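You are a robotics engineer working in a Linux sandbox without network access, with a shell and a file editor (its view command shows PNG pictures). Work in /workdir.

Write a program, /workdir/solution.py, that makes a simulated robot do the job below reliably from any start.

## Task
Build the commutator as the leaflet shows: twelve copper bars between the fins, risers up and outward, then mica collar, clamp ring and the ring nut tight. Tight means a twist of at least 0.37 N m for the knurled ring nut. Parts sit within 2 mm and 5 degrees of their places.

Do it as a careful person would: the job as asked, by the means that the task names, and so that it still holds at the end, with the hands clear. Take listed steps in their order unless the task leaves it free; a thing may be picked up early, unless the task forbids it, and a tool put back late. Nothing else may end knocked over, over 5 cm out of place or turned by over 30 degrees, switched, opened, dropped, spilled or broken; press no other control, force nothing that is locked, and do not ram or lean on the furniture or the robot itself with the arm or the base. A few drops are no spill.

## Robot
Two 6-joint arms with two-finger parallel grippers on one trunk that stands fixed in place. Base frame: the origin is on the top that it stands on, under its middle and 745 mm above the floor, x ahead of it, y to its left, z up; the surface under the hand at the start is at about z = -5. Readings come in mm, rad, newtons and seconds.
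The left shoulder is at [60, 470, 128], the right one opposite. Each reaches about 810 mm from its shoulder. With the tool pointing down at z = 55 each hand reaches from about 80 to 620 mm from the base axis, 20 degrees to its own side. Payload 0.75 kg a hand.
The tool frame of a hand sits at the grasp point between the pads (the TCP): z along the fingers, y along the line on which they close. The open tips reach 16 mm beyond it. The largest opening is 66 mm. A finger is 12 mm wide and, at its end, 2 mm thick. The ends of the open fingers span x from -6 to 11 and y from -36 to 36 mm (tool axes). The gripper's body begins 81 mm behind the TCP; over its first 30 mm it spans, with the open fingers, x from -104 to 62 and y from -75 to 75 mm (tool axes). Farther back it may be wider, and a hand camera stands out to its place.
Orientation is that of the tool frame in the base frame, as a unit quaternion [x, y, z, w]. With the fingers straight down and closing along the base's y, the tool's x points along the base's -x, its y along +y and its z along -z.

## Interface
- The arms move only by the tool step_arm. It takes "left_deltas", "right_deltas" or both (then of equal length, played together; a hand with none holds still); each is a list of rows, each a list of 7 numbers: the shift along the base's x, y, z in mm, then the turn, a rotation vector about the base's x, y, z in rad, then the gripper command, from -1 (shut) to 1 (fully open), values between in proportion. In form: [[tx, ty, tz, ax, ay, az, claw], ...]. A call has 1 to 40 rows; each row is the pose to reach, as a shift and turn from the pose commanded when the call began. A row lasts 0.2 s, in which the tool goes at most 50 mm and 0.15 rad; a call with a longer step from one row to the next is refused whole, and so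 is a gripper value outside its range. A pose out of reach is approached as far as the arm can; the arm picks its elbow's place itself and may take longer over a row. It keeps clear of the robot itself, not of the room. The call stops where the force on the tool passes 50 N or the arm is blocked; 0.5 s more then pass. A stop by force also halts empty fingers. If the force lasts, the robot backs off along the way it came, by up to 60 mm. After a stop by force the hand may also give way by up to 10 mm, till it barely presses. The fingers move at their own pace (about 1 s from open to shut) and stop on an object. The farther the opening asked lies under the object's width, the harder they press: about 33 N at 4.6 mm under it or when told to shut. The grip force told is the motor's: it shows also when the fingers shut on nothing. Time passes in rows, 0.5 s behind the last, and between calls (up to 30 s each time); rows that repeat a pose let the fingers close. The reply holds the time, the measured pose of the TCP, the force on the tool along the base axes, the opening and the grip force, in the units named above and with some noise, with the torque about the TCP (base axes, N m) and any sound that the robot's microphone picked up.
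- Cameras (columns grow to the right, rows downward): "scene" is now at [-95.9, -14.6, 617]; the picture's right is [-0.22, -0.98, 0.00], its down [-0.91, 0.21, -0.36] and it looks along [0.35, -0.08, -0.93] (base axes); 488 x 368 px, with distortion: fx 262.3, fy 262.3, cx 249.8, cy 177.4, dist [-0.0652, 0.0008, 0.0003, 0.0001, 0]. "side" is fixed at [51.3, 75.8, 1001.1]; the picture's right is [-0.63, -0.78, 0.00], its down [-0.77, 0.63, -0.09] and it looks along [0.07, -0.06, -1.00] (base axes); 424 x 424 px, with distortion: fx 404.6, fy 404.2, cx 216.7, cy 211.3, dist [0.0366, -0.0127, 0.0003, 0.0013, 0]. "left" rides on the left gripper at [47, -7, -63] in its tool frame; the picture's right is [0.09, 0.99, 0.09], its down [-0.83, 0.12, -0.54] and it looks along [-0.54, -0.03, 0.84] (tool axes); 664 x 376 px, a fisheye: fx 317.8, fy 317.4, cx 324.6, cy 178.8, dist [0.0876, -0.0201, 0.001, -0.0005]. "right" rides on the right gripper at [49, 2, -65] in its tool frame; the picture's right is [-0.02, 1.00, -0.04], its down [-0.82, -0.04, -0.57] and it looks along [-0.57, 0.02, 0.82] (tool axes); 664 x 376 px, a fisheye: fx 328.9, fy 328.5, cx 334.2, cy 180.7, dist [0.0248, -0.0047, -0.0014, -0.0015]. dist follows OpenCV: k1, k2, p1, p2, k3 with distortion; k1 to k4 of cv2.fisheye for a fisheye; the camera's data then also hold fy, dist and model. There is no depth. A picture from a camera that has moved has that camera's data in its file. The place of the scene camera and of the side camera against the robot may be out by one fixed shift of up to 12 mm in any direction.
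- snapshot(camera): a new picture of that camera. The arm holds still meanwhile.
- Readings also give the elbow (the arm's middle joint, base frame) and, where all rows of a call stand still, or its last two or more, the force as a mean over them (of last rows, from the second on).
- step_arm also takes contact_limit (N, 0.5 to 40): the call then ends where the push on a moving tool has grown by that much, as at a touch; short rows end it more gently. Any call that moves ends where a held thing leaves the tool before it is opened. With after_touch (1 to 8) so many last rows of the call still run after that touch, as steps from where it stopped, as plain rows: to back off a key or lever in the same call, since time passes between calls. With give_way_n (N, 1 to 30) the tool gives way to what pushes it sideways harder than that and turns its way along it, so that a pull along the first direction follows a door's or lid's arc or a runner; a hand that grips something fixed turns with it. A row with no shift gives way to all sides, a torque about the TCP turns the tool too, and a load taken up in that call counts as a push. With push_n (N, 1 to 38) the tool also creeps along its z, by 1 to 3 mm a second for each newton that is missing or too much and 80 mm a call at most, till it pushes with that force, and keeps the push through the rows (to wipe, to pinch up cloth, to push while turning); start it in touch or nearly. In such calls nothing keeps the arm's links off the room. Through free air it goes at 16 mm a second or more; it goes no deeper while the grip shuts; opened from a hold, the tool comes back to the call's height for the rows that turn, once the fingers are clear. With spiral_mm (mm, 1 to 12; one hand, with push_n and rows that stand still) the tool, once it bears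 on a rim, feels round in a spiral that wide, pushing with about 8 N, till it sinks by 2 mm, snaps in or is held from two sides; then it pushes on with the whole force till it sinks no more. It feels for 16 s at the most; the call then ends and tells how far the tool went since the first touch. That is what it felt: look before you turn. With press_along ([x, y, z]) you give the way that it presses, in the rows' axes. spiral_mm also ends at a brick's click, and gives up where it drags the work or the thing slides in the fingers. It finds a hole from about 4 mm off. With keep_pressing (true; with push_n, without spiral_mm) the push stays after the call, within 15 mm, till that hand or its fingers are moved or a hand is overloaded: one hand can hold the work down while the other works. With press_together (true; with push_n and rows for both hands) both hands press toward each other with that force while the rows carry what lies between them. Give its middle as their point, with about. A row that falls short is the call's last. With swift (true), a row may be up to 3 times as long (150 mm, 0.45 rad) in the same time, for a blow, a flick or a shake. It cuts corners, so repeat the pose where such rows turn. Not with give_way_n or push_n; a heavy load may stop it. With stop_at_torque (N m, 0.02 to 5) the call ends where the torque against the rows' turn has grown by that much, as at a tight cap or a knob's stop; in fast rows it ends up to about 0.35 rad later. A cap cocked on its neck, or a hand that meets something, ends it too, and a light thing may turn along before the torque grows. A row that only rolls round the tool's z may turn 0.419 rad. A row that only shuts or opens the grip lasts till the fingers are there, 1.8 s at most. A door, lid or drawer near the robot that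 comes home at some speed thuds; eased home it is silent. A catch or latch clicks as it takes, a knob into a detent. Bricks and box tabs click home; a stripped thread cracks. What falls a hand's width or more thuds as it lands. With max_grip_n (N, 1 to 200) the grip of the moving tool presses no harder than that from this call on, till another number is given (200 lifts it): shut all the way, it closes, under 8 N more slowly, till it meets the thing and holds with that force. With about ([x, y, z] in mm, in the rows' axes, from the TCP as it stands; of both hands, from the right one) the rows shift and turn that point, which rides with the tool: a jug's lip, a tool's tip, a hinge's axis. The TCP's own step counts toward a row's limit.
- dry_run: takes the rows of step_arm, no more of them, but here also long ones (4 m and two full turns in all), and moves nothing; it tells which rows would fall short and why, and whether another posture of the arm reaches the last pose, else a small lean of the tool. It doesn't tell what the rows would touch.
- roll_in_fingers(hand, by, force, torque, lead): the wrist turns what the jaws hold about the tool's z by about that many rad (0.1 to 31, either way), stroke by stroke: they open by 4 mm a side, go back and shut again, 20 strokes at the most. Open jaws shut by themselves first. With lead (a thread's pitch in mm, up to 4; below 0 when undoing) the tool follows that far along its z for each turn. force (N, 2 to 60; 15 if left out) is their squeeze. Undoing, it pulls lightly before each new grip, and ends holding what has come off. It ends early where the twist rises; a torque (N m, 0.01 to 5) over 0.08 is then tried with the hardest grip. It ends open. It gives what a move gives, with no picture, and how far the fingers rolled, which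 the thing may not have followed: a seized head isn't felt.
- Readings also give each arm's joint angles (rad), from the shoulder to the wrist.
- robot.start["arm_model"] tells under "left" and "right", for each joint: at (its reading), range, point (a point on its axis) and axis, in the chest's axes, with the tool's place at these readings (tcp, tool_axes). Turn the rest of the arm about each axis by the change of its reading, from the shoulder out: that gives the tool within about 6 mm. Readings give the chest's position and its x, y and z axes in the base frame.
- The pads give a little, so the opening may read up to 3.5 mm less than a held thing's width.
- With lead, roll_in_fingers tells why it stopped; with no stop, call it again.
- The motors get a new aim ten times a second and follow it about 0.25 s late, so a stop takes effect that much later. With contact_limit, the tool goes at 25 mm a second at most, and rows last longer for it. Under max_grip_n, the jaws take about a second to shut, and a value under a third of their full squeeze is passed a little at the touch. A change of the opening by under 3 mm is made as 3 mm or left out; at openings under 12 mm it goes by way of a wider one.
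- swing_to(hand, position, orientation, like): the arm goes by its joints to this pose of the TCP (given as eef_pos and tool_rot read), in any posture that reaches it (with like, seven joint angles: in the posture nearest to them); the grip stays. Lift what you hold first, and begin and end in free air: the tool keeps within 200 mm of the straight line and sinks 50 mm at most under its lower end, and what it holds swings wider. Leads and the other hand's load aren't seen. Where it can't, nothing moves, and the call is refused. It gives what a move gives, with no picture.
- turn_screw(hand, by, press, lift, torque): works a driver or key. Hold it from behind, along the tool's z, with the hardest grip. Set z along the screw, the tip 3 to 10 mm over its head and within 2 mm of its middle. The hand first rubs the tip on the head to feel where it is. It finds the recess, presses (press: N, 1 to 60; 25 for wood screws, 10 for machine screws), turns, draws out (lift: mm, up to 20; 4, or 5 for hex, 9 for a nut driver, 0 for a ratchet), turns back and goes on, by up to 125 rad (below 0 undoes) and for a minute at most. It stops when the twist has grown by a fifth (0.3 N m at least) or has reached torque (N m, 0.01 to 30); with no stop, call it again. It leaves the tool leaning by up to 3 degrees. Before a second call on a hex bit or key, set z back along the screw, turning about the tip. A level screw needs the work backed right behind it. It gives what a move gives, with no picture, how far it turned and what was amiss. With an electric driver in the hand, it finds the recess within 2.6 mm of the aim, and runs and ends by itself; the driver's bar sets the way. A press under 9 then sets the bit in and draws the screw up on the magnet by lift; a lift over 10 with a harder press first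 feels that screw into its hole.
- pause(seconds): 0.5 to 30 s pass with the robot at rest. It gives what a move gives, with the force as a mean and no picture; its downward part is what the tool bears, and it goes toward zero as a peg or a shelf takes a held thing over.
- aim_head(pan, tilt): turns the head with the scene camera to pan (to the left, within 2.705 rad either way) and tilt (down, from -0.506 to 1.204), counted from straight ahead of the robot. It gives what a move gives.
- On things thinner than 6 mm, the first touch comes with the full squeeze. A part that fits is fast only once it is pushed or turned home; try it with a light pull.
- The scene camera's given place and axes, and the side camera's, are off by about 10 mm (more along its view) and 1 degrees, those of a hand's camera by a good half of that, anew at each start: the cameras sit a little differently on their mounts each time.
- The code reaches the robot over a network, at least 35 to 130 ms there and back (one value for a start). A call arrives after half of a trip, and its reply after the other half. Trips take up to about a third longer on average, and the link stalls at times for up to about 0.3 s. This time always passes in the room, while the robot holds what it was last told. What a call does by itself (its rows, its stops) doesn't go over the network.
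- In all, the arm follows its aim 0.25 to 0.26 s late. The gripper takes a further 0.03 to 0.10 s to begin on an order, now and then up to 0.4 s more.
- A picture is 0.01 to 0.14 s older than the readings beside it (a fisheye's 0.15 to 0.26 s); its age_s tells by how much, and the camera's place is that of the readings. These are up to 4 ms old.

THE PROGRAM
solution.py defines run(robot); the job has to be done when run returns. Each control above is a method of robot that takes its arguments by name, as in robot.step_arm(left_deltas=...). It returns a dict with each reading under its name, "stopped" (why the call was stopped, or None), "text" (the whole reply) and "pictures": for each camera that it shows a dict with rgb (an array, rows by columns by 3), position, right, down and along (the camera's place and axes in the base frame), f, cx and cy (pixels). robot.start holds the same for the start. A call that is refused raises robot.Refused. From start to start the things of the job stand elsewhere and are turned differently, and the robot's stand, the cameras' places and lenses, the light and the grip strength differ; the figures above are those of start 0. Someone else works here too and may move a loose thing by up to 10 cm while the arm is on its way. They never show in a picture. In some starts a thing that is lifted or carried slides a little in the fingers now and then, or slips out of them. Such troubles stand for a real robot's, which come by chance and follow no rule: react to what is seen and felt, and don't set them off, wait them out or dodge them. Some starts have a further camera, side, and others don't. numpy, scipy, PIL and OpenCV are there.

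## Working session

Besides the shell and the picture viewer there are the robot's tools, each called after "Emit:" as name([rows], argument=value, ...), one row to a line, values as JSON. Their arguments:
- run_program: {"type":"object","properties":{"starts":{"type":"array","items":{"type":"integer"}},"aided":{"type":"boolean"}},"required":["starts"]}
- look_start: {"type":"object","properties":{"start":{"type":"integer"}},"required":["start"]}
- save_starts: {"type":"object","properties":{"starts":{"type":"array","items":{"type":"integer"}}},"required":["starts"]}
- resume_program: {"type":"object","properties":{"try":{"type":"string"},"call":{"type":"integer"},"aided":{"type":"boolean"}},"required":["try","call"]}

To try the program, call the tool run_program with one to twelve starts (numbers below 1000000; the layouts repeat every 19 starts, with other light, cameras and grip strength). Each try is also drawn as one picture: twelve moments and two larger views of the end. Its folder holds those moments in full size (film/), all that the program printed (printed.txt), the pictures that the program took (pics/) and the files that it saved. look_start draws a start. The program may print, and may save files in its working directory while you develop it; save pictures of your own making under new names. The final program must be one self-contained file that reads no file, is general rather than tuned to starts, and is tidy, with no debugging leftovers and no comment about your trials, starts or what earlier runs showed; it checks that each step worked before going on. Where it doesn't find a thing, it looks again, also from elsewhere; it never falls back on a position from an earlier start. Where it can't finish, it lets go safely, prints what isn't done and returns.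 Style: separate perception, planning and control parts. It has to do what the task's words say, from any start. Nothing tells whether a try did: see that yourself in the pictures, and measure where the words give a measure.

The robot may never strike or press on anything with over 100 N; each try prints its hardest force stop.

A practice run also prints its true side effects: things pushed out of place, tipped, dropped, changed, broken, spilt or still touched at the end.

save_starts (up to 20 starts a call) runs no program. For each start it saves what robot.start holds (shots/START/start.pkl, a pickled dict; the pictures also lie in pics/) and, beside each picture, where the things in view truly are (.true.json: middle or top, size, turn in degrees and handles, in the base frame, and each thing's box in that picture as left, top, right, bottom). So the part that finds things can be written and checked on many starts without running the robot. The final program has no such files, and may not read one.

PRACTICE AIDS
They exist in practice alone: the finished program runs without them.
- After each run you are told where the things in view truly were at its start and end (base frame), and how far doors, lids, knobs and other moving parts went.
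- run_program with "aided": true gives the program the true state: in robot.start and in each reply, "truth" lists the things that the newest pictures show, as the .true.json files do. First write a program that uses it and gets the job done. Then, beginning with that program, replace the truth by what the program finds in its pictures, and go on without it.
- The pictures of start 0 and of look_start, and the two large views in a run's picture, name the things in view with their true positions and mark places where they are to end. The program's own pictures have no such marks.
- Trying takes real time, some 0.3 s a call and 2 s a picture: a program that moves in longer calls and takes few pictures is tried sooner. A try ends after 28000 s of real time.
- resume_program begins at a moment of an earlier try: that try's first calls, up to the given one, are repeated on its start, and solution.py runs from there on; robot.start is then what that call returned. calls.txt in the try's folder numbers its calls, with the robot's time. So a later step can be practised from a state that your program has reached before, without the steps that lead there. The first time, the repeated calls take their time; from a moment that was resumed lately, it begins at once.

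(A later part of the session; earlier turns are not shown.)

```bash
cd /workdir && ls . src dev tmp | head -120 && wc -l src/*.py && cat dev/mk.sh dev/hook.py dev/e10.py tmp/o.py
```

```text
.:
__pycache__
dev
pics
runs
shots
solution.py
src
src_ctx3
start0
tmp

dev:
barba.py
base.py
crop.py
e1.py
e10.py
e2.py
e3.py
e4.py
e5.py
e6.py
e7.py
e8.py
e9.py
ed.py
fingba.py
fingba2.py
fric.py
hook.py
hubba.py
hubba2.py
hubba3.py
lag.py
lib.py
mk.sh
mont.py
nut.py
plot.py
ringba.py
sag.py
show.py
stats.py

src:
a_geometry.py
b_shapes.py
c_parts.py
d_fit.py
e_look.py
f_calibration.py
g_scene.py
h_arm_model.py
i_plan.py
k_control.py
l_hands.py
m_builder.py

tmp:
017_start13_r.pkl
017_start2_r.pkl
017_start4_r.pkl
017_start9_b.pkl
017_start9_r.pkl
018_start11_b.pkl
018_start11_r.pkl
018_start16_r.pkl
018_start2_r.pkl
018_start9_b.pkl
018_start9_r.pkl
a.png
all.txt
b.png
b.txt
bar.pkl
cm.py
f1.py
f2.py
f3.py
f4.py
fing.pkl
fv.py
hub0.py
hub6.pkl
hub6b.pkl
m.py
m0.png
m1.png
mont.py
o.py
r.txt
t.py
t2.py
t3.py
t4.py
v.py
   94 src/a_geometry.py
  106 src/b_shapes.py
  202 src/c_parts.py
  211 src/d_fit.py
  124 src/e_look.py
   75 src/f_calibration.py
  172 src/g_scene.py
   76 src/h_arm_model.py
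  224 src/i_plan.py
  147 src/k_control.py
  203 src/l_hands.py
  200 src/m_builder.py
 1834 total
#!/bin/bash
# mk.sh [experiment] -> solution.py with dev hooks ; mk.sh final -> clean
cd /workdir
if [ "$1" = final ]; then cat src/*.py > solution.py; else cat src/*.py $@ dev/hook.py > solution.py; fi
python -m py_compile solution.py && wc -l solution.py

# ---- development hooks (not part of the final program)
import pickle as _pk, time as _time, traceback as _tb
np.set_printoptions(suppress=True, linewidth=200, precision=2)
class _Log:
    f=None
    def append(s,e):
        if s.f is None: s.f=open('log.pkl','wb'); _pk.dump(_F[1].start,s.f)
        _pk.dump(e,s.f); s.f.flush()
def _load(run):
    import glob; f=open(sorted(glob.glob('/workdir/runs/%s*/log.pkl'%run))[0],'rb'); st=_pk.load(f); L=[]
    if isinstance(st,tuple): return st
    try:
        while 1: L.append(_pk.load(f))
    except EOFError: return st,L
LOG=_Log(); _F=[None]
def say(*a):
    if _F[0] is None: _F[0]=open('say.txt','w')
    print(*a,file=_F[0],flush=True)
def tw(d): return np.r_[d[:3],np.degrees(d[3:])].round(1)
def fr(T): return np.r_[T[:3,3],np.degrees(T[:2,2]),np.degrees(heading(T))].round(1)
class Spy:
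    def __init__(s,robot):
        s._r=robot; s.n=0; s.pics=0; s.old=[]
        if 'REPLAY' in globals():
            s.start,log=_load(REPLAY[0])
            s.old=[e for e in log if e[2] is not None and e[3]<=REPLAY[1]]
        else: s.start=robot.start
        _F.append(s)
    def __getattr__(s,k):
        f=getattr(s._r,k)
        if not callable(f) or k=='Refused': return f
        def g(**kw):
            if s.n<len(s.old):
                k0,kw0,r,_=s.old[s.n]; assert k0==k,('replay differs',s.n+1,k0,k)
                for key in kw:
                    if key.endswith('deltas') and (key not in kw0 or np.abs(np.subtract(kw[key][-1],kw0[key][-1])).max()>.05): say('   REPLAY MISMATCH',s.n+1)
            else: r=f(**kw)
            s.n+=1; s.last=r; LOG.append((k,kw,r,s.n))
            if k=='snapshot': s.pics+=1
            STD=("left_mean","right_mean",'time_s','left_eef','left_tool','left_wrist','left_torque','left_finger','left_grip','left_joint ','left_elbow','right_eef','right_tool','right_wrist','right_torque','right_finger','right_grip','right_joint ','right_elbow','chest','head','left joints allow','right joints allow')
            ex=[l for l in r.get('text','').split('\n') if not l.startswith(STD)]
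            if ex and k!='snapshot': say('   #%d'%s.n,k,ex)
            return r
        return g
_move=Arm.move
def move(self,*g,**k):
    d=_move(self,*g,**k); say('   #%d'%self.robot.n,self.side[0],'move',g[-1][:3,3].round(1),'left',tw(d),'F',self.robot.last[self.side+'_wrist_force'],'gap',self.gap,'Tz',self.robot.last[self.side+'_torque'][2],'T' if k.get('touching') else '')
    LOG.append(('move',dict(side=self.side,goal=g[-1],cmd=self.command,q=self.joints,touch=k.get('touching')),None,self.robot.n)); return d
Arm.move=move
_run=run
def run(robot):
    t=_time.process_time()
    try: _run(Spy(robot))
    except BaseException: say(_tb.format_exc()); print(_tb.format_exc()[-600:])
    finally:
        import resource; print('cpu',round(_time.process_time()-t),'MB',resource.getrusage(resource.RUSAGE_SELF).ru_maxrss//1000)
_learn=Lag.learn
def learn(self,*a):
    LOG.append(('learn',dict(side=self.linkage.shoulder[1]>0,a=a),None,_F[1].n)); _learn(self,*a)
Lag.learn=learn
_QUIET=[0]
def _wrap(cls,name,quiet=False,after=None):
    f=getattr(cls,name)
    def g(self,*a,**k):
        if not _QUIET[0]: say('#%d'%_F[1].n,name.upper(),*[getattr(x,'NAME','') for x in a])
        _QUIET[0]+=quiet
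        try: r=f(self,*a,**k)
        finally: _QUIET[0]-=quiet
        if after: after(self,r,*a)
        return r
    setattr(cls,name,g)
_find=Look.find
def find(self,shape,exp,doubt,things=(),*m,**k):
    f=_find(self,shape,exp,doubt,things,*m,**k)
    if not _QUIET[0]:
        d=difference(inverse(exp)@f.place,np.eye(4))
        say('   #%d'%self.n,'find',len(shape.points),'score %.2f sight %d'%(f.score,f.sight),fr(f.place),'vs exp',tw(d))
        LOG.append(('fit',dict(name=len(shape.points),px=self.edges(shape,f.frame,self.blockers(things))[2],frame=f.frame,score=f.score,sight=f.sight,d=d,who=_tb.extract_stack()[-2].name,args=(exp,doubt,[(len(s.points),T) for s,T in things]),cal=(self.arm.side,self.joints,self.arm.offsets,self.arm.mount,self.arm.gap)),None,self.n))
    return f
Look.find=find
_li=Look.__init__
def li(self,p,arm):
    _li(self,p,arm); self.n=_F[1].n; LOG.append(('view',dict(side=arm.side,joints=arm.joints,gap=arm.gap,tag=_tb.extract_stack()[-3].name),None,self.n))
Look.__init__=li
def _cal(c,r,*a):
    if c.hub is not None: say('   cal',r,fr(c.hub),round(c.scale,4),[np.degrees(a.offsets).round(1) for a in c.arms])
    LOG.append(('cal',dict(hub=c.hub,scale=c.scale,arms={a.side:(a.offsets,a.mount) for a in c.arms}),None,_F[1].n))
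_wrap(Calibration,'see_fingers',after=lambda c,r,*a: say('   score',r))
_wrap(Calibration,'spot_hub',True,_cal); _wrap(Calibration,'see_hub',after=lambda *a: _QUIET[0] or _cal(*a))
_wrap(Scene,'search',True,lambda s,r,*a: [say('   ',p.kind.NAME,fr(p.place),round(p.score,2)) for p in s.loose])
_wrap(Planner,'choose',after=lambda s,p,*a: say('   plan',p.arm.side,round(p.cost,2),fr(p.part.place),'lean',round(np.degrees(lean(p.part.place))),'tilt',round(np.degrees(slant(p.grip))),'slant',round(np.degrees(slant(p.pick))),'width',round(p.width,1),round(p.opening),'roll',p.arm.joints_for(p.pick)[5].round(2),*(['RESCUE'] if p.seat is None else ['->',fr(p.seat),p.arm.joints_for(p.seat@p.grip)[5].round(2),'slack',p.arm.linkage.slack(p.seat@p.grip).round()])))
for _c,_ns in((Builder,('insert_bar','slip_on','inspect','over_nut','tighten','leave')),(Hands,('take','release','hand_over','set_down','free','see_held')),(Scout,('survey','seek'))):
    for _n in _ns: _wrap(_c,_n)
_wrap(Scout,'examine',after=lambda s,r,sc,k,p: say('   examined',p.round(),r))
_wrap(Scene,'suspects',True,lambda s,r,*a: say('   ',[p.round().tolist() for p in r[:5]]))
_wrap(Scene,'identify',True)
_wrap(Builder,'stroke',after=lambda s,r,*a: (say('   twist',r,s.drags),r and print('twist',round(r,2))))
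_tumble=tumble
def tumble(*a):
    f=_tumble(*a); say('   tumble %.2f'%f.score,fr(f.frame),'lean',round(np.degrees(lean(f.frame))))
    for l in a[0]: LOG.append(('fit',dict(name='t',px=l.edges(a[1],inverse(l.camera)@f.frame)[2],score=f.score,sight=f.sight,d=np.zeros(6),who='tumble'),None,l.n))
    return f
_locate=locate
def locate(*a,**k):
    f=_locate(*a,**k); say('   fingers %.2f'%f.score); return f
def _ti(self,m):
    Exception.__init__(self,m)
    if 'torque' not in str(m) and 'twist' not in str(m): say('TROUBLE',m); print('trouble #%d'%_F[1].n,str(m)[:90])
Trouble.__init__=_ti
_roll=Arm.roll
def roll(self,a,*r,**k):
    try: _roll(self,a,*r,**k)
    finally: say('   #%d roll %.1f'%(_F[1].n,np.degrees(a)),'q5 %.1f'%np.degrees(self.joints[5]),'tq',self.torque[2],'gap',self.gap,'F',_F[1].last[self.side+'_wrist_force'],'pad',apply(self.tool,Fingers.PAD).round(1))
Arm.roll=roll
_grip=Arm.grip
def grip(self,*a,**k):
    _grip(self,*a,**k); say('   #%d grip'%_F[1].n,np.round(a),'gap',self.gap,'pad',apply(self.tool,Fingers.PAD).round(1))
Arm.grip=grip
# practice only: open the fingers on the way now and then, to exercise the recovery
DROP=dict(p={Bar:.4,Collar:.3,ClampRing:.8,Nut:.4},most=7,stop=None,seed=1)
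_travel=Hands.travel; _D=dict(n=0,last=False,rng=None)
def travel(self,goal,hang=40.,radius=50.):
    plan=self.held; arm=self.arm
    if plan and plan.arm is arm and plan.seat is not None:
        if _D['rng'] is None: _D['rng']=np.random.default_rng([DROP['seed'],int(abs(arm.robot.start['left_eef_pos'][0])*10),int(arm.robot.start['pictures']['left']['f']*10)])
        rng=_D['rng']
        if not _D['last'] and _D['n']<DROP['most'] and rng.random()<DROP['p'][plan.part.kind]:
            _D['n']+=1; _D['last']=True
            path=[arm.joints]
            for g in self.planner.route(arm.tool,goal,self.scene.obstacles(),hang,radius): path+=arm.linkage.line(path[-1],arm.joints_for(g),40,.12)
            share=rng.uniform(0,1); n=int(share*(len(path)-1))
            aims=[arm.lag.aim(j,np.zeros(6),arm.load) for j in path[1:n+3]]; aims+=aims[-1:]*7
            if len(aims)>40: k=len(aims)-30; arm.play(aims[:k]); aims=aims[k:]; n-=k
            op=2*(arm.gap+9)/66-1
            arm.read(arm.robot.step_arm(**{arm.side+'_deltas':[difference(a,arm.command).tolist()+[op if n<=i<n+3 else -1] for i,a in enumerate(aims)]})); arm.command=aims[-1]
            say('DROPPED',plan.part.kind.NAME,round(share,2),arm.tool[:3,3])
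            raise Trouble('let go %s no %d at %.2f'%(plan.part.kind.NAME,_D['n'],share))
        _D['last']=False
    return _travel(self,goal,hang,radius)
Hands.travel=travel
Builder.SETBACKS=24
_step=Builder.step
def step(self):
    _step(self)
    if DROP['stop'] and len(self.scene.fitted)>=DROP['stop']: self.tight=True
Builder.step=step
DROP.update(p={Bar:1},stop=2)
```

```bash
cd /workdir && cat src/a_geometry.py src/b_shapes.py src/c_parts.py src/d_fit.py
```

```text
"""Builds the commutator: twelve bars, the mica collar, the clamp ring and the ring nut.

Lengths are in mm, angles in rad, and a pose is a 4 x 4 matrix.
"""
import contextlib
import copy
import itertools

import cv2
import numpy as np
from scipy.optimize import least_squares, linear_sum_assignment
from scipy.spatial import ConvexHull
from scipy.spatial.transform import Rotation

# ======================================================================================
# Geometry
# ======================================================================================

DEG = np.pi / 180
X, Y, Z = np.eye(3)
DOWN = np.diag([-1.0, 1.0, -1.0, 1.0])


def pose(rotation=None, position=(0, 0, 0)):
    result = np.eye(4)
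    if rotation is not None:
        result[:3, :3] = rotation
    result[:3, 3] = position
    return result


def shift(x=0.0, y=0.0, z=0.0):
    return pose(position=(x, y, z))


def rotation(vector):
    return cv2.Rodrigues(np.asarray(vector, float))[0]


def turn(axis, angle):
    return pose(rotation(axis * angle))


def rotation_vector(matrix):
    return Rotation.from_matrix(matrix[:3, :3]).as_rotvec()


def inverse(frame):
    return pose(frame[:3, :3].T, -frame[:3, :3].T @ frame[:3, 3])


def apply(frame, points):
    return np.asarray(points, float) @ frame[:3, :3].T + frame[:3, 3]


def moved(frame, twist):
    """The frame shifted by twist[:3] and turned about its own origin by twist[3:]."""
    return pose(rotation(twist[3:6]) @ frame[:3, :3], frame[:3, 3] + twist[:3])


def difference(goal, frame):
    """The twist that moves frame to goal."""
    return np.r_[goal[:3, 3] - frame[:3, 3], rotation_vector(goal[:3, :3] @ frame[:3, :3].T)]


def heading(frame):
    return np.arctan2(frame[1, 0], frame[0, 0])


def lean(frame):
    return np.arccos(np.clip(frame[2, 2], -1, 1))


def upright(frame):
    return shift(*frame[:3, 3]) @ turn(Z, heading(frame))


def wrapped(angle, period=2 * np.pi):
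    return (angle + period / 2) % period - period / 2


def length(vectors):
    return np.linalg.norm(vectors, axis=-1)


def unit(vectors):
    return vectors / np.maximum(length(vectors)[..., None], 1e-12)


def swing(axis, a, b):
    """The turn about the axis that takes a toward b."""
    return np.arctan2(axis @ np.cross(a, b), a @ b - (axis @ a) * (axis @ b))


# ======================================================================================
# Perception: shapes
# ======================================================================================


class Shape:
    """The edges that a thing shows, and the solids with which it hides what is behind it."""

    def __init__(self, spacing=1.5):
        self.spacing = spacing
        self.points = np.zeros((0, 3))
        self.tangents = np.zeros((0, 3))
        self.weights = np.zeros(0)
        self.walls = []
        self.hulls = []
        self.tubes = []

    def add(self, points, tangents, weight):
        self.points = np.vstack([self.points, points])
        self.tangents = np.vstack([self.tangents, np.broadcast_to(tangents, points.shape)])
        self.weights = np.r_[self.weights, np.full(len(points), weight)]

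    def count(self, extent):
        return max(2, int(round(extent / self.spacing)))

    def line(self, *corners, weight=1.0):
        for a, b in zip(np.array(corners[:-1], float), np.array(corners[1:], float)):
            n = self.count(length(b - a))
            self.add(a + np.outer((np.arange(n) + 0.75) / (n + 0.5), b - a), unit(b - a), weight)

    def circle(self, radius, z, weight=1.0, centre=(0, 0), start=0.0, span=2 * np.pi):
        n = self.count(radius * span)
        angles = start + span * (np.arange(n) + 0.5) / n
        c, s = np.cos(angles), np.sin(angles)
        points = np.c_[centre[0] + radius * c, centre[1] + radius * s, np.full(n, z)]
        self.add(points, np.c_[-s, c, 0 * c], weight)

    def wall(self, radius, z0, z1):
        n = self.count(z1 - z0)
        self.walls.append((radius, z0 + (z1 - z0) * (np.arange(n) + 0.5) / n))

    def hull(self, corners):
        self.hulls.append(np.unique(ConvexHull(corners).equations.round(5), axis=0))

    def tube(self, inner, outer, z0, z1):
        self.tubes.append((inner, outer, z0, z1))

    def scaled(self, factor):
        result = Shape(self.spacing * factor)
        result.points, result.tangents, result.weights = self.points * factor, self.tangents, self.weights
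        result.walls = [(radius * factor, heights * factor) for radius, heights in self.walls]
        result.hulls = [planes * [1, 1, 1, factor] for planes in self.hulls]
        result.tubes = [np.multiply(tube, factor) for tube in self.tubes]
        return result

    def outline(self, eye):
        """Points, tangents and weights of all edges, with the round walls' limbs as seen from eye."""
        points, tangents, weights = [self.points], [self.tangents], [self.weights]
        distance, bearing = np.hypot(*eye[:2]), np.arctan2(eye[1], eye[0])
        for (radius, heights), side in itertools.product(self.walls, (-1, 1)):
            angle = bearing + side * np.arccos(min(radius / distance, 1))
            points.append(np.outer(heights, Z) + [radius * np.cos(angle), radius * np.sin(angle), 0])
            tangents.append(np.tile(Z, (len(heights), 1)))
            weights.append(np.full(len(heights), float(distance > 1.2 * radius)))
        return np.vstack(points), np.vstack(tangents), np.concatenate(weights)

    def clearance(self, points):
        """About how far each point lies outside the solids."""
        radial, z = length(points[:, :2]), points[:, 2]
        gaps = [(points @ planes[:, :3].T + planes[:, 3]).max(1) for planes in self.hulls]
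        gaps += [np.max([inner - radial, radial - outer, z0 - z, z - z1], axis=0)
                 for inner, outer, z0, z1 in self.tubes]
        return np.min(gaps, axis=0)

    def hides(self, eye, points, margin=-0.2):
        """Which points lie behind the solids, grown by margin, as seen from eye."""
        hidden = np.zeros(len(points), bool)
        way = eye - points + 1e-9
        for planes in self.hulls:
            height = points @ planes[:, :3].T + planes[:, 3] - margin
            rate = way @ planes[:, :3].T
            crossing = -height / rate
            enter = np.where(rate < 0, crossing, 0).max(1, initial=0)
            leave = np.where(rate > 0, crossing, 1).min(1, initial=1)
            hidden |= enter < leave
        a = (way[:, :2] ** 2).sum(1)
        b = (way[:, :2] * points[:, :2]).sum(1) / a
        c = (points[:, :2] ** 2).sum(1) / a

        def chord(radius):
            half = np.sqrt(np.maximum(b * b - c + radius ** 2 / a, 0))
            return -b - half, -b + half

        for inner, outer, z0, z1 in self.tubes:
            ends = (np.array([[z0 - margin], [z1 + margin]]) - points[:, 2]) / way[:, 2]
            enter, leave = chord(outer + margin)
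            enter = np.maximum(np.maximum(enter, ends.min(0)), 0)
            leave = np.minimum(np.minimum(leave, ends.max(0)), 1)
            blocked = enter < leave
            if inner > 0:
                first, last = chord(inner - margin)
                blocked &= (enter < first) | (leave > last)
            hidden |= blocked
        return hidden


# ======================================================================================
# Perception: the parts at their nominal size
# ======================================================================================


class Hub:
    """Origin on the axis at the floor of the slots, x through the middle of a slot."""

    SLOTS = 12
    CORE, CORE_TOP = 28.05, 33.35
    FIN, FIN_TOP, FIN_HALF = 43.95, 33.65, 0.8
    CUP_IN, CUP_OUT, CUP_TOP = 44.8, 51.55, 14.25
    DISC, SEAM = 50.95, -1.15
    SHAFT, SHAFT_TOP, THREAD_FOOT = 11.6, 75.15, 57.25
    PLATE, PLATE_TOP, PLATE_FOOT, CORNER = 71.4, -10.55, -21.15, 11.8
    TABLE = -23.1
    SEAT = 42.9

    @classmethod
    def turned_parts(cls):
        """What looks the same from all sides."""
        s = Shape(2.0)
        s.circle(cls.CORE, cls.CORE_TOP)
        s.tube(0, cls.CORE, 0, cls.CORE_TOP)
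        s.circle(cls.CUP_IN, cls.CUP_TOP)
        s.circle(cls.CUP_OUT, cls.CUP_TOP)
        s.circle(cls.DISC, cls.PLATE_TOP)
        s.circle(cls.DISC, cls.SEAM, weight=0.3)
        s.wall(cls.CUP_OUT, cls.PLATE_TOP, cls.CUP_TOP)
        s.tube(cls.CUP_IN, cls.DISC, -2, cls.CUP_TOP)
        s.tube(0, cls.DISC, cls.PLATE_TOP, -1)
        for z in (cls.CORE_TOP, cls.THREAD_FOOT, cls.SHAFT_TOP):
            s.circle(cls.SHAFT, z)
        s.wall(cls.SHAFT, cls.CORE_TOP, cls.SHAFT_TOP)
        s.tube(0, cls.SHAFT, 0, cls.SHAFT_TOP)
        return s

    @classmethod
    def shape(cls):
        s = cls.turned_parts()
        for k in range(cls.SLOTS):
            fin = turn(Z, (k + 0.5) * 2 * np.pi / cls.SLOTS)
            faces = (-cls.FIN_HALF, cls.FIN_HALF)
            for y in faces:
                s.line(*apply(fin, [[cls.CORE, y, cls.FIN_TOP], [cls.FIN, y, cls.FIN_TOP], [cls.FIN, y, 6]]))
            s.hull(apply(fin, list(itertools.product((20, cls.FIN), faces, (0, cls.FIN_TOP)))))
        straight, corners = cls.PLATE - cls.CORNER, []
        for k in range(4):
            side = turn(Z, k * np.pi / 2)
            for z in (cls.PLATE_TOP, cls.PLATE_FOOT):
                s.line(*apply(side, [[cls.PLATE, -straight, z], [cls.PLATE, straight, z]]))
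                s.circle(cls.CORNER, z, centre=apply(side, [straight, straight, 0]), start=k * np.pi / 2, span=np.pi / 2)
                corners += [apply(side, [straight + cls.CORNER * np.cos(a), straight + cls.CORNER * np.sin(a), z])
                            for a in np.linspace(0, np.pi / 2, 4)]
            s.circle(8.45, cls.PLATE_TOP + 1.3, centre=apply(side, [57.3, 57.3, 0]))
        s.hull(corners)
        return s


class Bar:
    """Origin at the foot between the outer corners, x along the riser."""

    NAME, COLOUR = "copper bar", "copper"
    HEIGHT, HALF_WIDTH = 48.3, 10.33
    INNER, INNER_HALF = -14.6, 6.55
    STEP, STEP_TOP = -6.4, 34.5
    RISER, RISER_HALF, RISER_FOOT = 11.9, 4.9, 36.7
    RADIUS = 16.0
    POCKET, POCKET_FLOOR, RACK_MARGIN = 11.6, 5.8, 27.0

    @staticmethod
    def middle():
        return np.array([-4.0, 0.0, 25.0])

    @staticmethod
    def body():
        """Points that show the part's colour."""
        return grid((Z, 15, 3), (Y, 4, 4)) + [-3, 0, 30]

    @classmethod
    def shape(cls, sunk=0.0):
        """sunk: how much of the foot is out of sight in a pocket."""
        s = Shape(1.0)
        top, root = cls.HEIGHT, 1.1
        step_half = np.interp(cls.STEP, [cls.INNER, 0], [cls.INNER_HALF, cls.HALF_WIDTH])
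        for side in (-1, 1):
            outer, inner, step, riser = side * np.array([cls.HALF_WIDTH, cls.INNER_HALF, step_half, cls.RISER_HALF])
            s.line([cls.STEP, 0, top], [cls.STEP, step, top], [0, outer, top], [root, riser, top],
                   [cls.RISER, riser, top], [cls.RISER, side, top], [5.3, side, top], [5.3, 0, top])
            s.line([0, outer, top], [0, outer, sunk])
            s.line([cls.STEP, step, top], [cls.STEP, step, cls.STEP_TOP], [cls.INNER, inner, cls.STEP_TOP],
                   [cls.INNER, inner, sunk])
            s.line([cls.INNER, inner, cls.STEP_TOP], [cls.INNER, 0, cls.STEP_TOP])
            s.line([cls.STEP, step, cls.STEP_TOP], [cls.STEP, 0, cls.STEP_TOP], weight=0.5)
            s.line([cls.RISER, riser, top], [cls.RISER, riser, cls.RISER_FOOT], [root, riser, cls.RISER_FOOT])
            s.line([cls.RISER, riser, cls.RISER_FOOT], [cls.RISER, 0, cls.RISER_FOOT])
            s.line([root, riser, top], [root, riser, cls.RISER_FOOT], weight=0.5)
            s.line([cls.RISER, side, top], [cls.RISER, side, 41.7], [cls.RISER, 0, 41.7], weight=0.5)
            if not sunk:
                s.line([1.2, 0, 0], [0, outer, 0], [cls.INNER, inner, 0], [cls.INNER, 0, 0])
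        for x, half, z in ((cls.INNER, cls.INNER_HALF, cls.STEP_TOP), (cls.STEP, step_half, top)):
            s.hull([[a, side * b, c] for a, b in ((0, cls.HALF_WIDTH), (x, half)) for side in (-1, 1) for c in (0, z)])
        s.hull(list(itertools.product((-1, cls.RISER), (-cls.RISER_HALF, cls.RISER_HALF), (cls.RISER_FOOT, top))))
        return s


class Round:
    """A part that goes over the shaft. Origin on its axis at its underside."""

    BORE = NECK = HEIGHT = RADIUS = FLANGE_TOP = 0.0

    @classmethod
    def middle(cls):
        return Z * cls.HEIGHT / 2

    @classmethod
    def body(cls):
        """Points that show the part's colour."""
        s = Shape(4.0)
        s.circle((cls.BORE + cls.RADIUS) / 2, cls.FLANGE_TOP or cls.HEIGHT)
        return s.points

    @classmethod
    def shape(cls):
        s = Shape(1.5)
        s.circle(cls.BORE, cls.HEIGHT)
        s.circle(cls.NECK, cls.HEIGHT)
        s.circle(cls.BORE, 0, weight=0.3)
        s.circle(cls.NECK, cls.FLANGE_TOP, weight=0.5)
        s.wall(cls.NECK, cls.FLANGE_TOP, cls.HEIGHT)
        s.tube(cls.BORE, cls.NECK, 0, cls.HEIGHT)
        if cls.FLANGE_TOP:
            s.circle(cls.RADIUS, cls.FLANGE_TOP)
            s.circle(cls.RADIUS, 0)
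            s.tube(cls.BORE, cls.RADIUS, 0, cls.FLANGE_TOP)
        return s


class Collar(Round):
    NAME, COLOUR = "mica collar", "amber"
    BORE, NECK, HEIGHT, RADIUS, FLANGE_TOP = 12.35, 15.7, 19.1, 35.3, 1.8
    SEAT = Hub.CORE_TOP


class ClampRing(Round):
    NAME, COLOUR = "clamp ring", "grey"
    BORE, NECK, HEIGHT, RADIUS, FLANGE_TOP = 16.35, 24.0, 23.2, 35.1, 5.3
    SEAT = Collar.SEAT + Collar.FLANGE_TOP


class Nut(Round):
    NAME, COLOUR = "ring nut", "grey"
    PITCH = 1.5
    BORE, NECK, HEIGHT, RADIUS = 12.0, 22.5, 12.5, 22.5
    SEAT = ClampRing.SEAT + ClampRing.HEIGHT


KINDS = Bar, Collar, ClampRing, Nut


class Fingers:
    """In the tool's frame."""

    PAD = np.array([3.0, 0.0, 11.0])
    OPEN = 66.0
    BODY_RADIUS, BODY_BACK = 128.0, 81.0

    @staticmethod
    def shape(gap):
        """The edges that the hand's camera sees."""
        s = Shape(1.2)
        for side in (-1, 1):
            far, near, outer, far_back, near_back, outer_back, recess = [
                np.array([x, side * (gap / 2 + y), z]) for x, y, z in
                ((-1.08, 0, 16), (8.79, 0, 15.9), (8.79, 1.55, 15.9), (-21.4, 5.6, -40), (16.5, 4, -24),
                 (17.5, 20.8, -28), (6.9, 4, -24))]
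            s.line(far, near, outer, weight=3)
            s.line(far, far_back)
            s.line(outer, outer_back)
            if gap > 20:
                s.line(near, near_back, weight=0.5)
                s.line(far, recess, weight=0.5)
        return s

    @staticmethod
    def solid(gap):
        s = Shape()
        for side in (-1, 1):
            for sections in ((((-1.1, 8.8), (0, 1.6), 16), ((-31, 25), (8.5, 38), -68)),
                             (((-10, 18), (20, 32), -29), ((-10, 21), (20, 52), -40), ((-30, 25), (20, 70), -80))):
                s.hull([[x, side * (gap / 2 + y), z] for xs, ys, z in sections for x in xs for y in ys])
        return s

    @staticmethod
    def bulk(gap):
        """Points on the outside of the fingers, the camera and the gripper's body."""
        fingers = [np.linspace([x0, side * (gap / 2 + 2), 16], [x1, side * min(gap / 2 + 48, 75), -81], 18)
                   for x0, x1 in ((-1, -31), (9, 25)) for side in (-1, 1)]
        camera = grid((X, 18, 18), (Y, 20, 20)) + [50, 0, -55]
        return np.vstack(fingers + [camera, grid((X, 83, 41.5), (Y, 75, 37.5)) + [-21, 0, -81]])


# ======================================================================================
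# Perception: pictures, and fitting shapes to them
# ======================================================================================


class View:
    """One picture with its lens. Poses of things are given in the camera's frame."""

    BINS = 8
    LEVELS = 4000

    def __init__(self, picture):
        self.focal = np.array([picture["f"], picture.get("fy", picture["f"])])
        self.centre = np.array([picture["cx"], picture["cy"]])
        self.dist = np.asarray(picture.get("dist", np.zeros(5)), float)
        self.fisheye = picture.get("model") == "fisheye"
        axes = Rotation.from_matrix(np.c_[picture["right"], picture["down"], picture["along"]])
        self.given = pose(axes.as_matrix(), picture["position"])
        rgb = cv2.GaussianBlur(np.asarray(picture["rgb"], np.float32), (0, 0), 0.7)
        self.size = np.array(rgb.shape[1::-1])
        self.tones = np.int16(self.LEVELS * np.log(rgb + 0.5 * np.median(rgb[::4, ::4]) + 10))
        self.clear = np.ones(rgb.shape[:2], np.uint8)
        self._edge_maps = None

    def project(self, points):
        radial = np.maximum(np.hypot(points[:, 0], points[:, 1]), 1e-9)
        angle = np.arctan2(radial, points[:, 2])
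        k = self.dist
        if self.fisheye:
            a2 = np.minimum(angle, 1.3) ** 2
            stretch = angle * (1 + a2 * (k[0] + a2 * (k[1] + a2 * (k[2] + a2 * k[3]))))
        else:
            r2 = np.tan(np.minimum(angle, 1.0)) ** 2
            stretch = np.tan(np.minimum(angle, 1.4)) * (1 + r2 * (k[0] + r2 * (k[1] + r2 * k[4])))
        return points[:, :2] * (stretch / radial)[:, None] * self.focal + self.centre

    def rays(self, pixels):
        flat = ((np.asarray(pixels, float) - self.centre) / self.focal).reshape(-1, 1, 2)
        undistort = cv2.fisheye.undistortPoints if self.fisheye else cv2.undistortPoints
        flat = undistort(flat, np.eye(3), self.dist).reshape(-1, 2)
        return unit(np.c_[flat, np.ones(len(flat))])

    def inside(self, pixels, border=3):
        return np.all((pixels > border) & (pixels < self.size - 1 - border), axis=-1)

    @staticmethod
    def sample(image, pixels):
        pixels = np.asarray(pixels, np.float32)
        return cv2.remap(image, pixels[..., 0], pixels[..., 1], cv2.INTER_LINEAR,
                         borderMode=cv2.BORDER_REPLICATE)

    def unhidden(self, points, blockers):
        """Which points are in the picture and behind none of the (shape, pose, margin) blockers."""
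        seen = self.inside(self.project(points)) & (points[:, 2] > 5)
        for shape, frame, margin in blockers:
            back = inverse(frame)
            seen[seen] = ~shape.hides(back[:3, 3], apply(back, points[seen]), margin)
        return seen

    def edges(self, shape, frame, blockers=()):
        """Indices, points, pixels, normals and weights of the edges in sight."""
        eye = inverse(frame)[:3, 3]
        own, tangents, weights = shape.outline(eye)
        index = np.flatnonzero((weights > 0) & ~shape.hides(eye, own))
        index = index[self.unhidden(apply(frame, own[index]), blockers)]
        points = apply(frame, own[index])
        pixels = self.project(points)
        along = (self.project(points + 0.1 * tangents[index] @ frame[:3, :3].T) - pixels) / 0.1
        crowding = np.minimum(length(along) * shape.spacing / 3, 1)
        return index, points, pixels, unit(along)[:, ::-1] * [1, -1], weights[index] * crowding

    def steps(self, pixels, normals, reach):
        """Offsets and strengths of the colour steps along each normal."""
        offsets = np.arange(-reach - 1.0, reach + 1.1, 0.5)
        line = pixels[:, None] + normals[:, None] * offsets[None, :, None]
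        across = (normals[:, ::-1] * [1.2, -1.2])[:, None]
        profile = sum(self.sample(self.tones, line + k * across) / self.LEVELS for k in (-1, 0, 1)) / 3
        slope = length(profile[:, 2:] - profile[:, :-2])
        before, here, after = slope[:, :-2], slope[:, 1:-1], slope[:, 2:]
        peak = (here > before) & (here >= after)
        fine = 0.25 * (after - before) / np.maximum(2 * here - before - after, 1e-9)
        strength = np.where(peak, here ** 2 / (here ** 2 + 0.04 ** 2), 0)
        return offsets[2:-2] + np.where(peak, fine, 0), strength

    def sensitivity(self, points, normals):
        """Pixels along each normal for a mm of each point's travel along the camera's axes."""
        pixels = self.project(points)
        return np.stack([((self.project(points + 0.01 * axis) - pixels) * normals).sum(1) / 0.01
                         for axis in (X, Y, Z)], 1)

    def edge_maps(self):
        """For each direction, how clearly an edge with that normal runs through each pixel."""
        if self._edge_maps is None:
            smooth = cv2.GaussianBlur(np.float32(self.tones) / self.LEVELS, (0, 0), 0.7)
            gx, gy = (cv2.Sobel(smooth, -1, *order) / 8 for order in ((1, 0), (0, 1)))
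            xx, yy, xy = (gx * gx).sum(2), (gy * gy).sum(2), (gx * gy).sum(2)
            self._edge_maps = []
            for angle in np.arange(self.BINS) * 2 * np.pi / self.BINS:
                aligned = np.maximum((xx - yy) * np.cos(angle) + 2 * xy * np.sin(angle), 0)
                edge = (aligned / (xx + yy + 0.03 ** 2)).astype(np.float32) ** 2 * self.clear
                above_clutter = cv2.GaussianBlur(edge, (0, 0), 1.2) - 0.7 * cv2.GaussianBlur(edge, (0, 0), 5)
                self._edge_maps.append(np.int8(np.round(100 * above_clutter)))
        return self._edge_maps


class Fit:
    """A shape's pose in the camera's frame, the share of its edges that the picture bears out beyond
    chance, how much edge was in sight, and how well each of its own six directions is known.

    A thing counts as found from the score SOUND on, and as still in its place from FAINT on.
    """

    FAINT, SOUND = 0.23, 0.3

    def __init__(self, frame, score=0.0, sight=0.0, information=None):
        self.frame, self.score, self.sight = frame, score, sight
        self.information = np.zeros((6, 6)) if information is None else information


def stepped(frame, twist):
    """The frame moved by a twist that is given in its own axes."""
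    return frame @ pose(rotation(twist[3:6]), twist[:3])


def root_of(information, floor):
    """Weights for a twist whose doubt is that of a fit plus a floor."""
    covariance = np.linalg.inv(information + 1e-6 * np.eye(6)) + np.diag(np.square(floor))
    return np.linalg.cholesky(np.linalg.inv(covariance)).T


def attraction(offsets, strength, expected, width):
    """For each edge sample, where the steps near its expected offset pull it, and how firmly."""
    pull = strength * np.exp(-0.5 * ((offsets - expected[:, None]) / width) ** 2)
    total = pull.sum(1)
    return (pull * offsets).sum(1) / np.maximum(total, 1e-9), total / (total + 0.25), pull.max(1)


def refine(view, shape, start, doubt, blockers=(), prior=None, widths=(3.0, 1.5, 0.9)):
    """Draws the shape's edges onto the picture's. doubt: how far off the prior pose may be."""
    prior = start if prior is None else prior
    stiffness = np.diag(1 / np.asarray(doubt, float) ** 2)
    fit = Fit(start)
    for width in widths:
        frame = fit.frame
        _, points, pixels, normals, weights = view.edges(shape, frame, blockers)
        if len(points) < 12:
            return Fit(start)
        offsets, strength = view.steps(pixels, normals, 9)
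        along = view.sensitivity(points, normals) @ frame[:3, :3]
        jacobian = np.c_[along, np.cross(apply(inverse(frame), points), along)]
        back = difference(inverse(frame) @ prior, np.eye(4))
        twist = np.zeros(6)
        for _ in range(10):
            target, firmness, support = attraction(offsets, strength, jacobian @ twist, width)
            weighted = jacobian.T * (weights * firmness / (2 * width) ** 2)
            twist = np.linalg.solve(weighted @ jacobian + stiffness, weighted @ target + stiffness @ back)
        support -= np.mean([attraction(offsets, strength, jacobian @ twist + aside, width)[2]
                            for aside in (-6.5, -4.5, -2.8, 2.8, 4.5, 6.5)], axis=0)
        fit = Fit(stepped(frame, twist), weights @ support / weights.sum(), weights.sum(), weighted @ jacobian)
    return fit


def grid(*spans):
    """All combinations of steps along several (direction, half extent, step) spans."""
    points = np.zeros((1, 3))
    for direction, extent, step in spans:
        count = int(extent / step)
        points = (points[:, None] + np.outer(np.arange(-count, count + 1) * step, direction)).reshape(-1, 3)
    return points


def sweep(view, shape, frame, travels, blockers=(), samples=160):
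    """How well the shape's edges lie on the picture's after each of the travels."""
    _, points, pixels, normals, weights = view.edges(shape, frame, blockers)
    if len(points) < 12:
        return np.zeros(len(travels))
    chosen = np.searchsorted(np.cumsum(weights), (np.arange(samples) + 0.5) / samples * weights.sum())
    chosen, repeats = np.unique(chosen, return_counts=True)
    points, pixels, normals = points[chosen], pixels[chosen], normals[chosen]
    bins = np.round(np.arctan2(normals[:, 1], normals[:, 0]) / np.pi * View.BINS).astype(int) % View.BINS
    rates = np.stack([view.project(points + axis / 2) - view.project(points - axis / 2) for axis in (X, Y, Z)], 1)
    places = travels.astype(np.float32) @ rates.astype(np.float32) + pixels[:, None].astype(np.float32)
    total = np.zeros(len(travels))
    for k in np.unique(bins):
        total += repeats[bins == k] @ cv2.remap(view.edge_maps()[k], places[bins == k], None, cv2.INTER_NEAREST)
    return total / samples / 100


def locate(view, shape, expected, doubt, blockers=(), keep=4):
    """Finds a shape within about twice the doubt of its expected pose."""
    distance = length(expected[:3, 3])
    ray = expected[:3, 3] / distance
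    side = unit(np.cross(ray, Y))
    pixel = distance / view.focal[0]
    radius = length(shape.points[:, :2]).mean()
    spread = 2 * max(doubt[:3])
    step = max(2 * pixel, spread / 30)
    across = grid((side, spread, step), (np.cross(ray, side), spread, step))
    candidates = []
    for spin in grid((Z, min(2 * doubt[5], np.pi), 4 * pixel / radius)):
        for depth in grid((ray, spread, 4 * pixel * distance / radius)):
            frame = shift(*depth) @ expected @ pose(rotation(spin))
            scores = sweep(view, shape, frame, across, blockers)
            strain = (((across + depth) @ expected[:3, :3] / (np.array(doubt[:3]) + 4 * pixel)) ** 2).sum(1)
            scores -= 0.002 * strain
            candidates.append((scores.max(), shift(*across[scores.argmax()]) @ frame))
    starts = [frame for _, frame in sorted(candidates, key=lambda c: -c[0])[:keep]]
    fits = [refine(view, shape, frame, doubt, blockers, expected) for frame in starts]
    return max(fits, key=lambda fit: fit.score * fit.sight / (fit.sight + 10))
```

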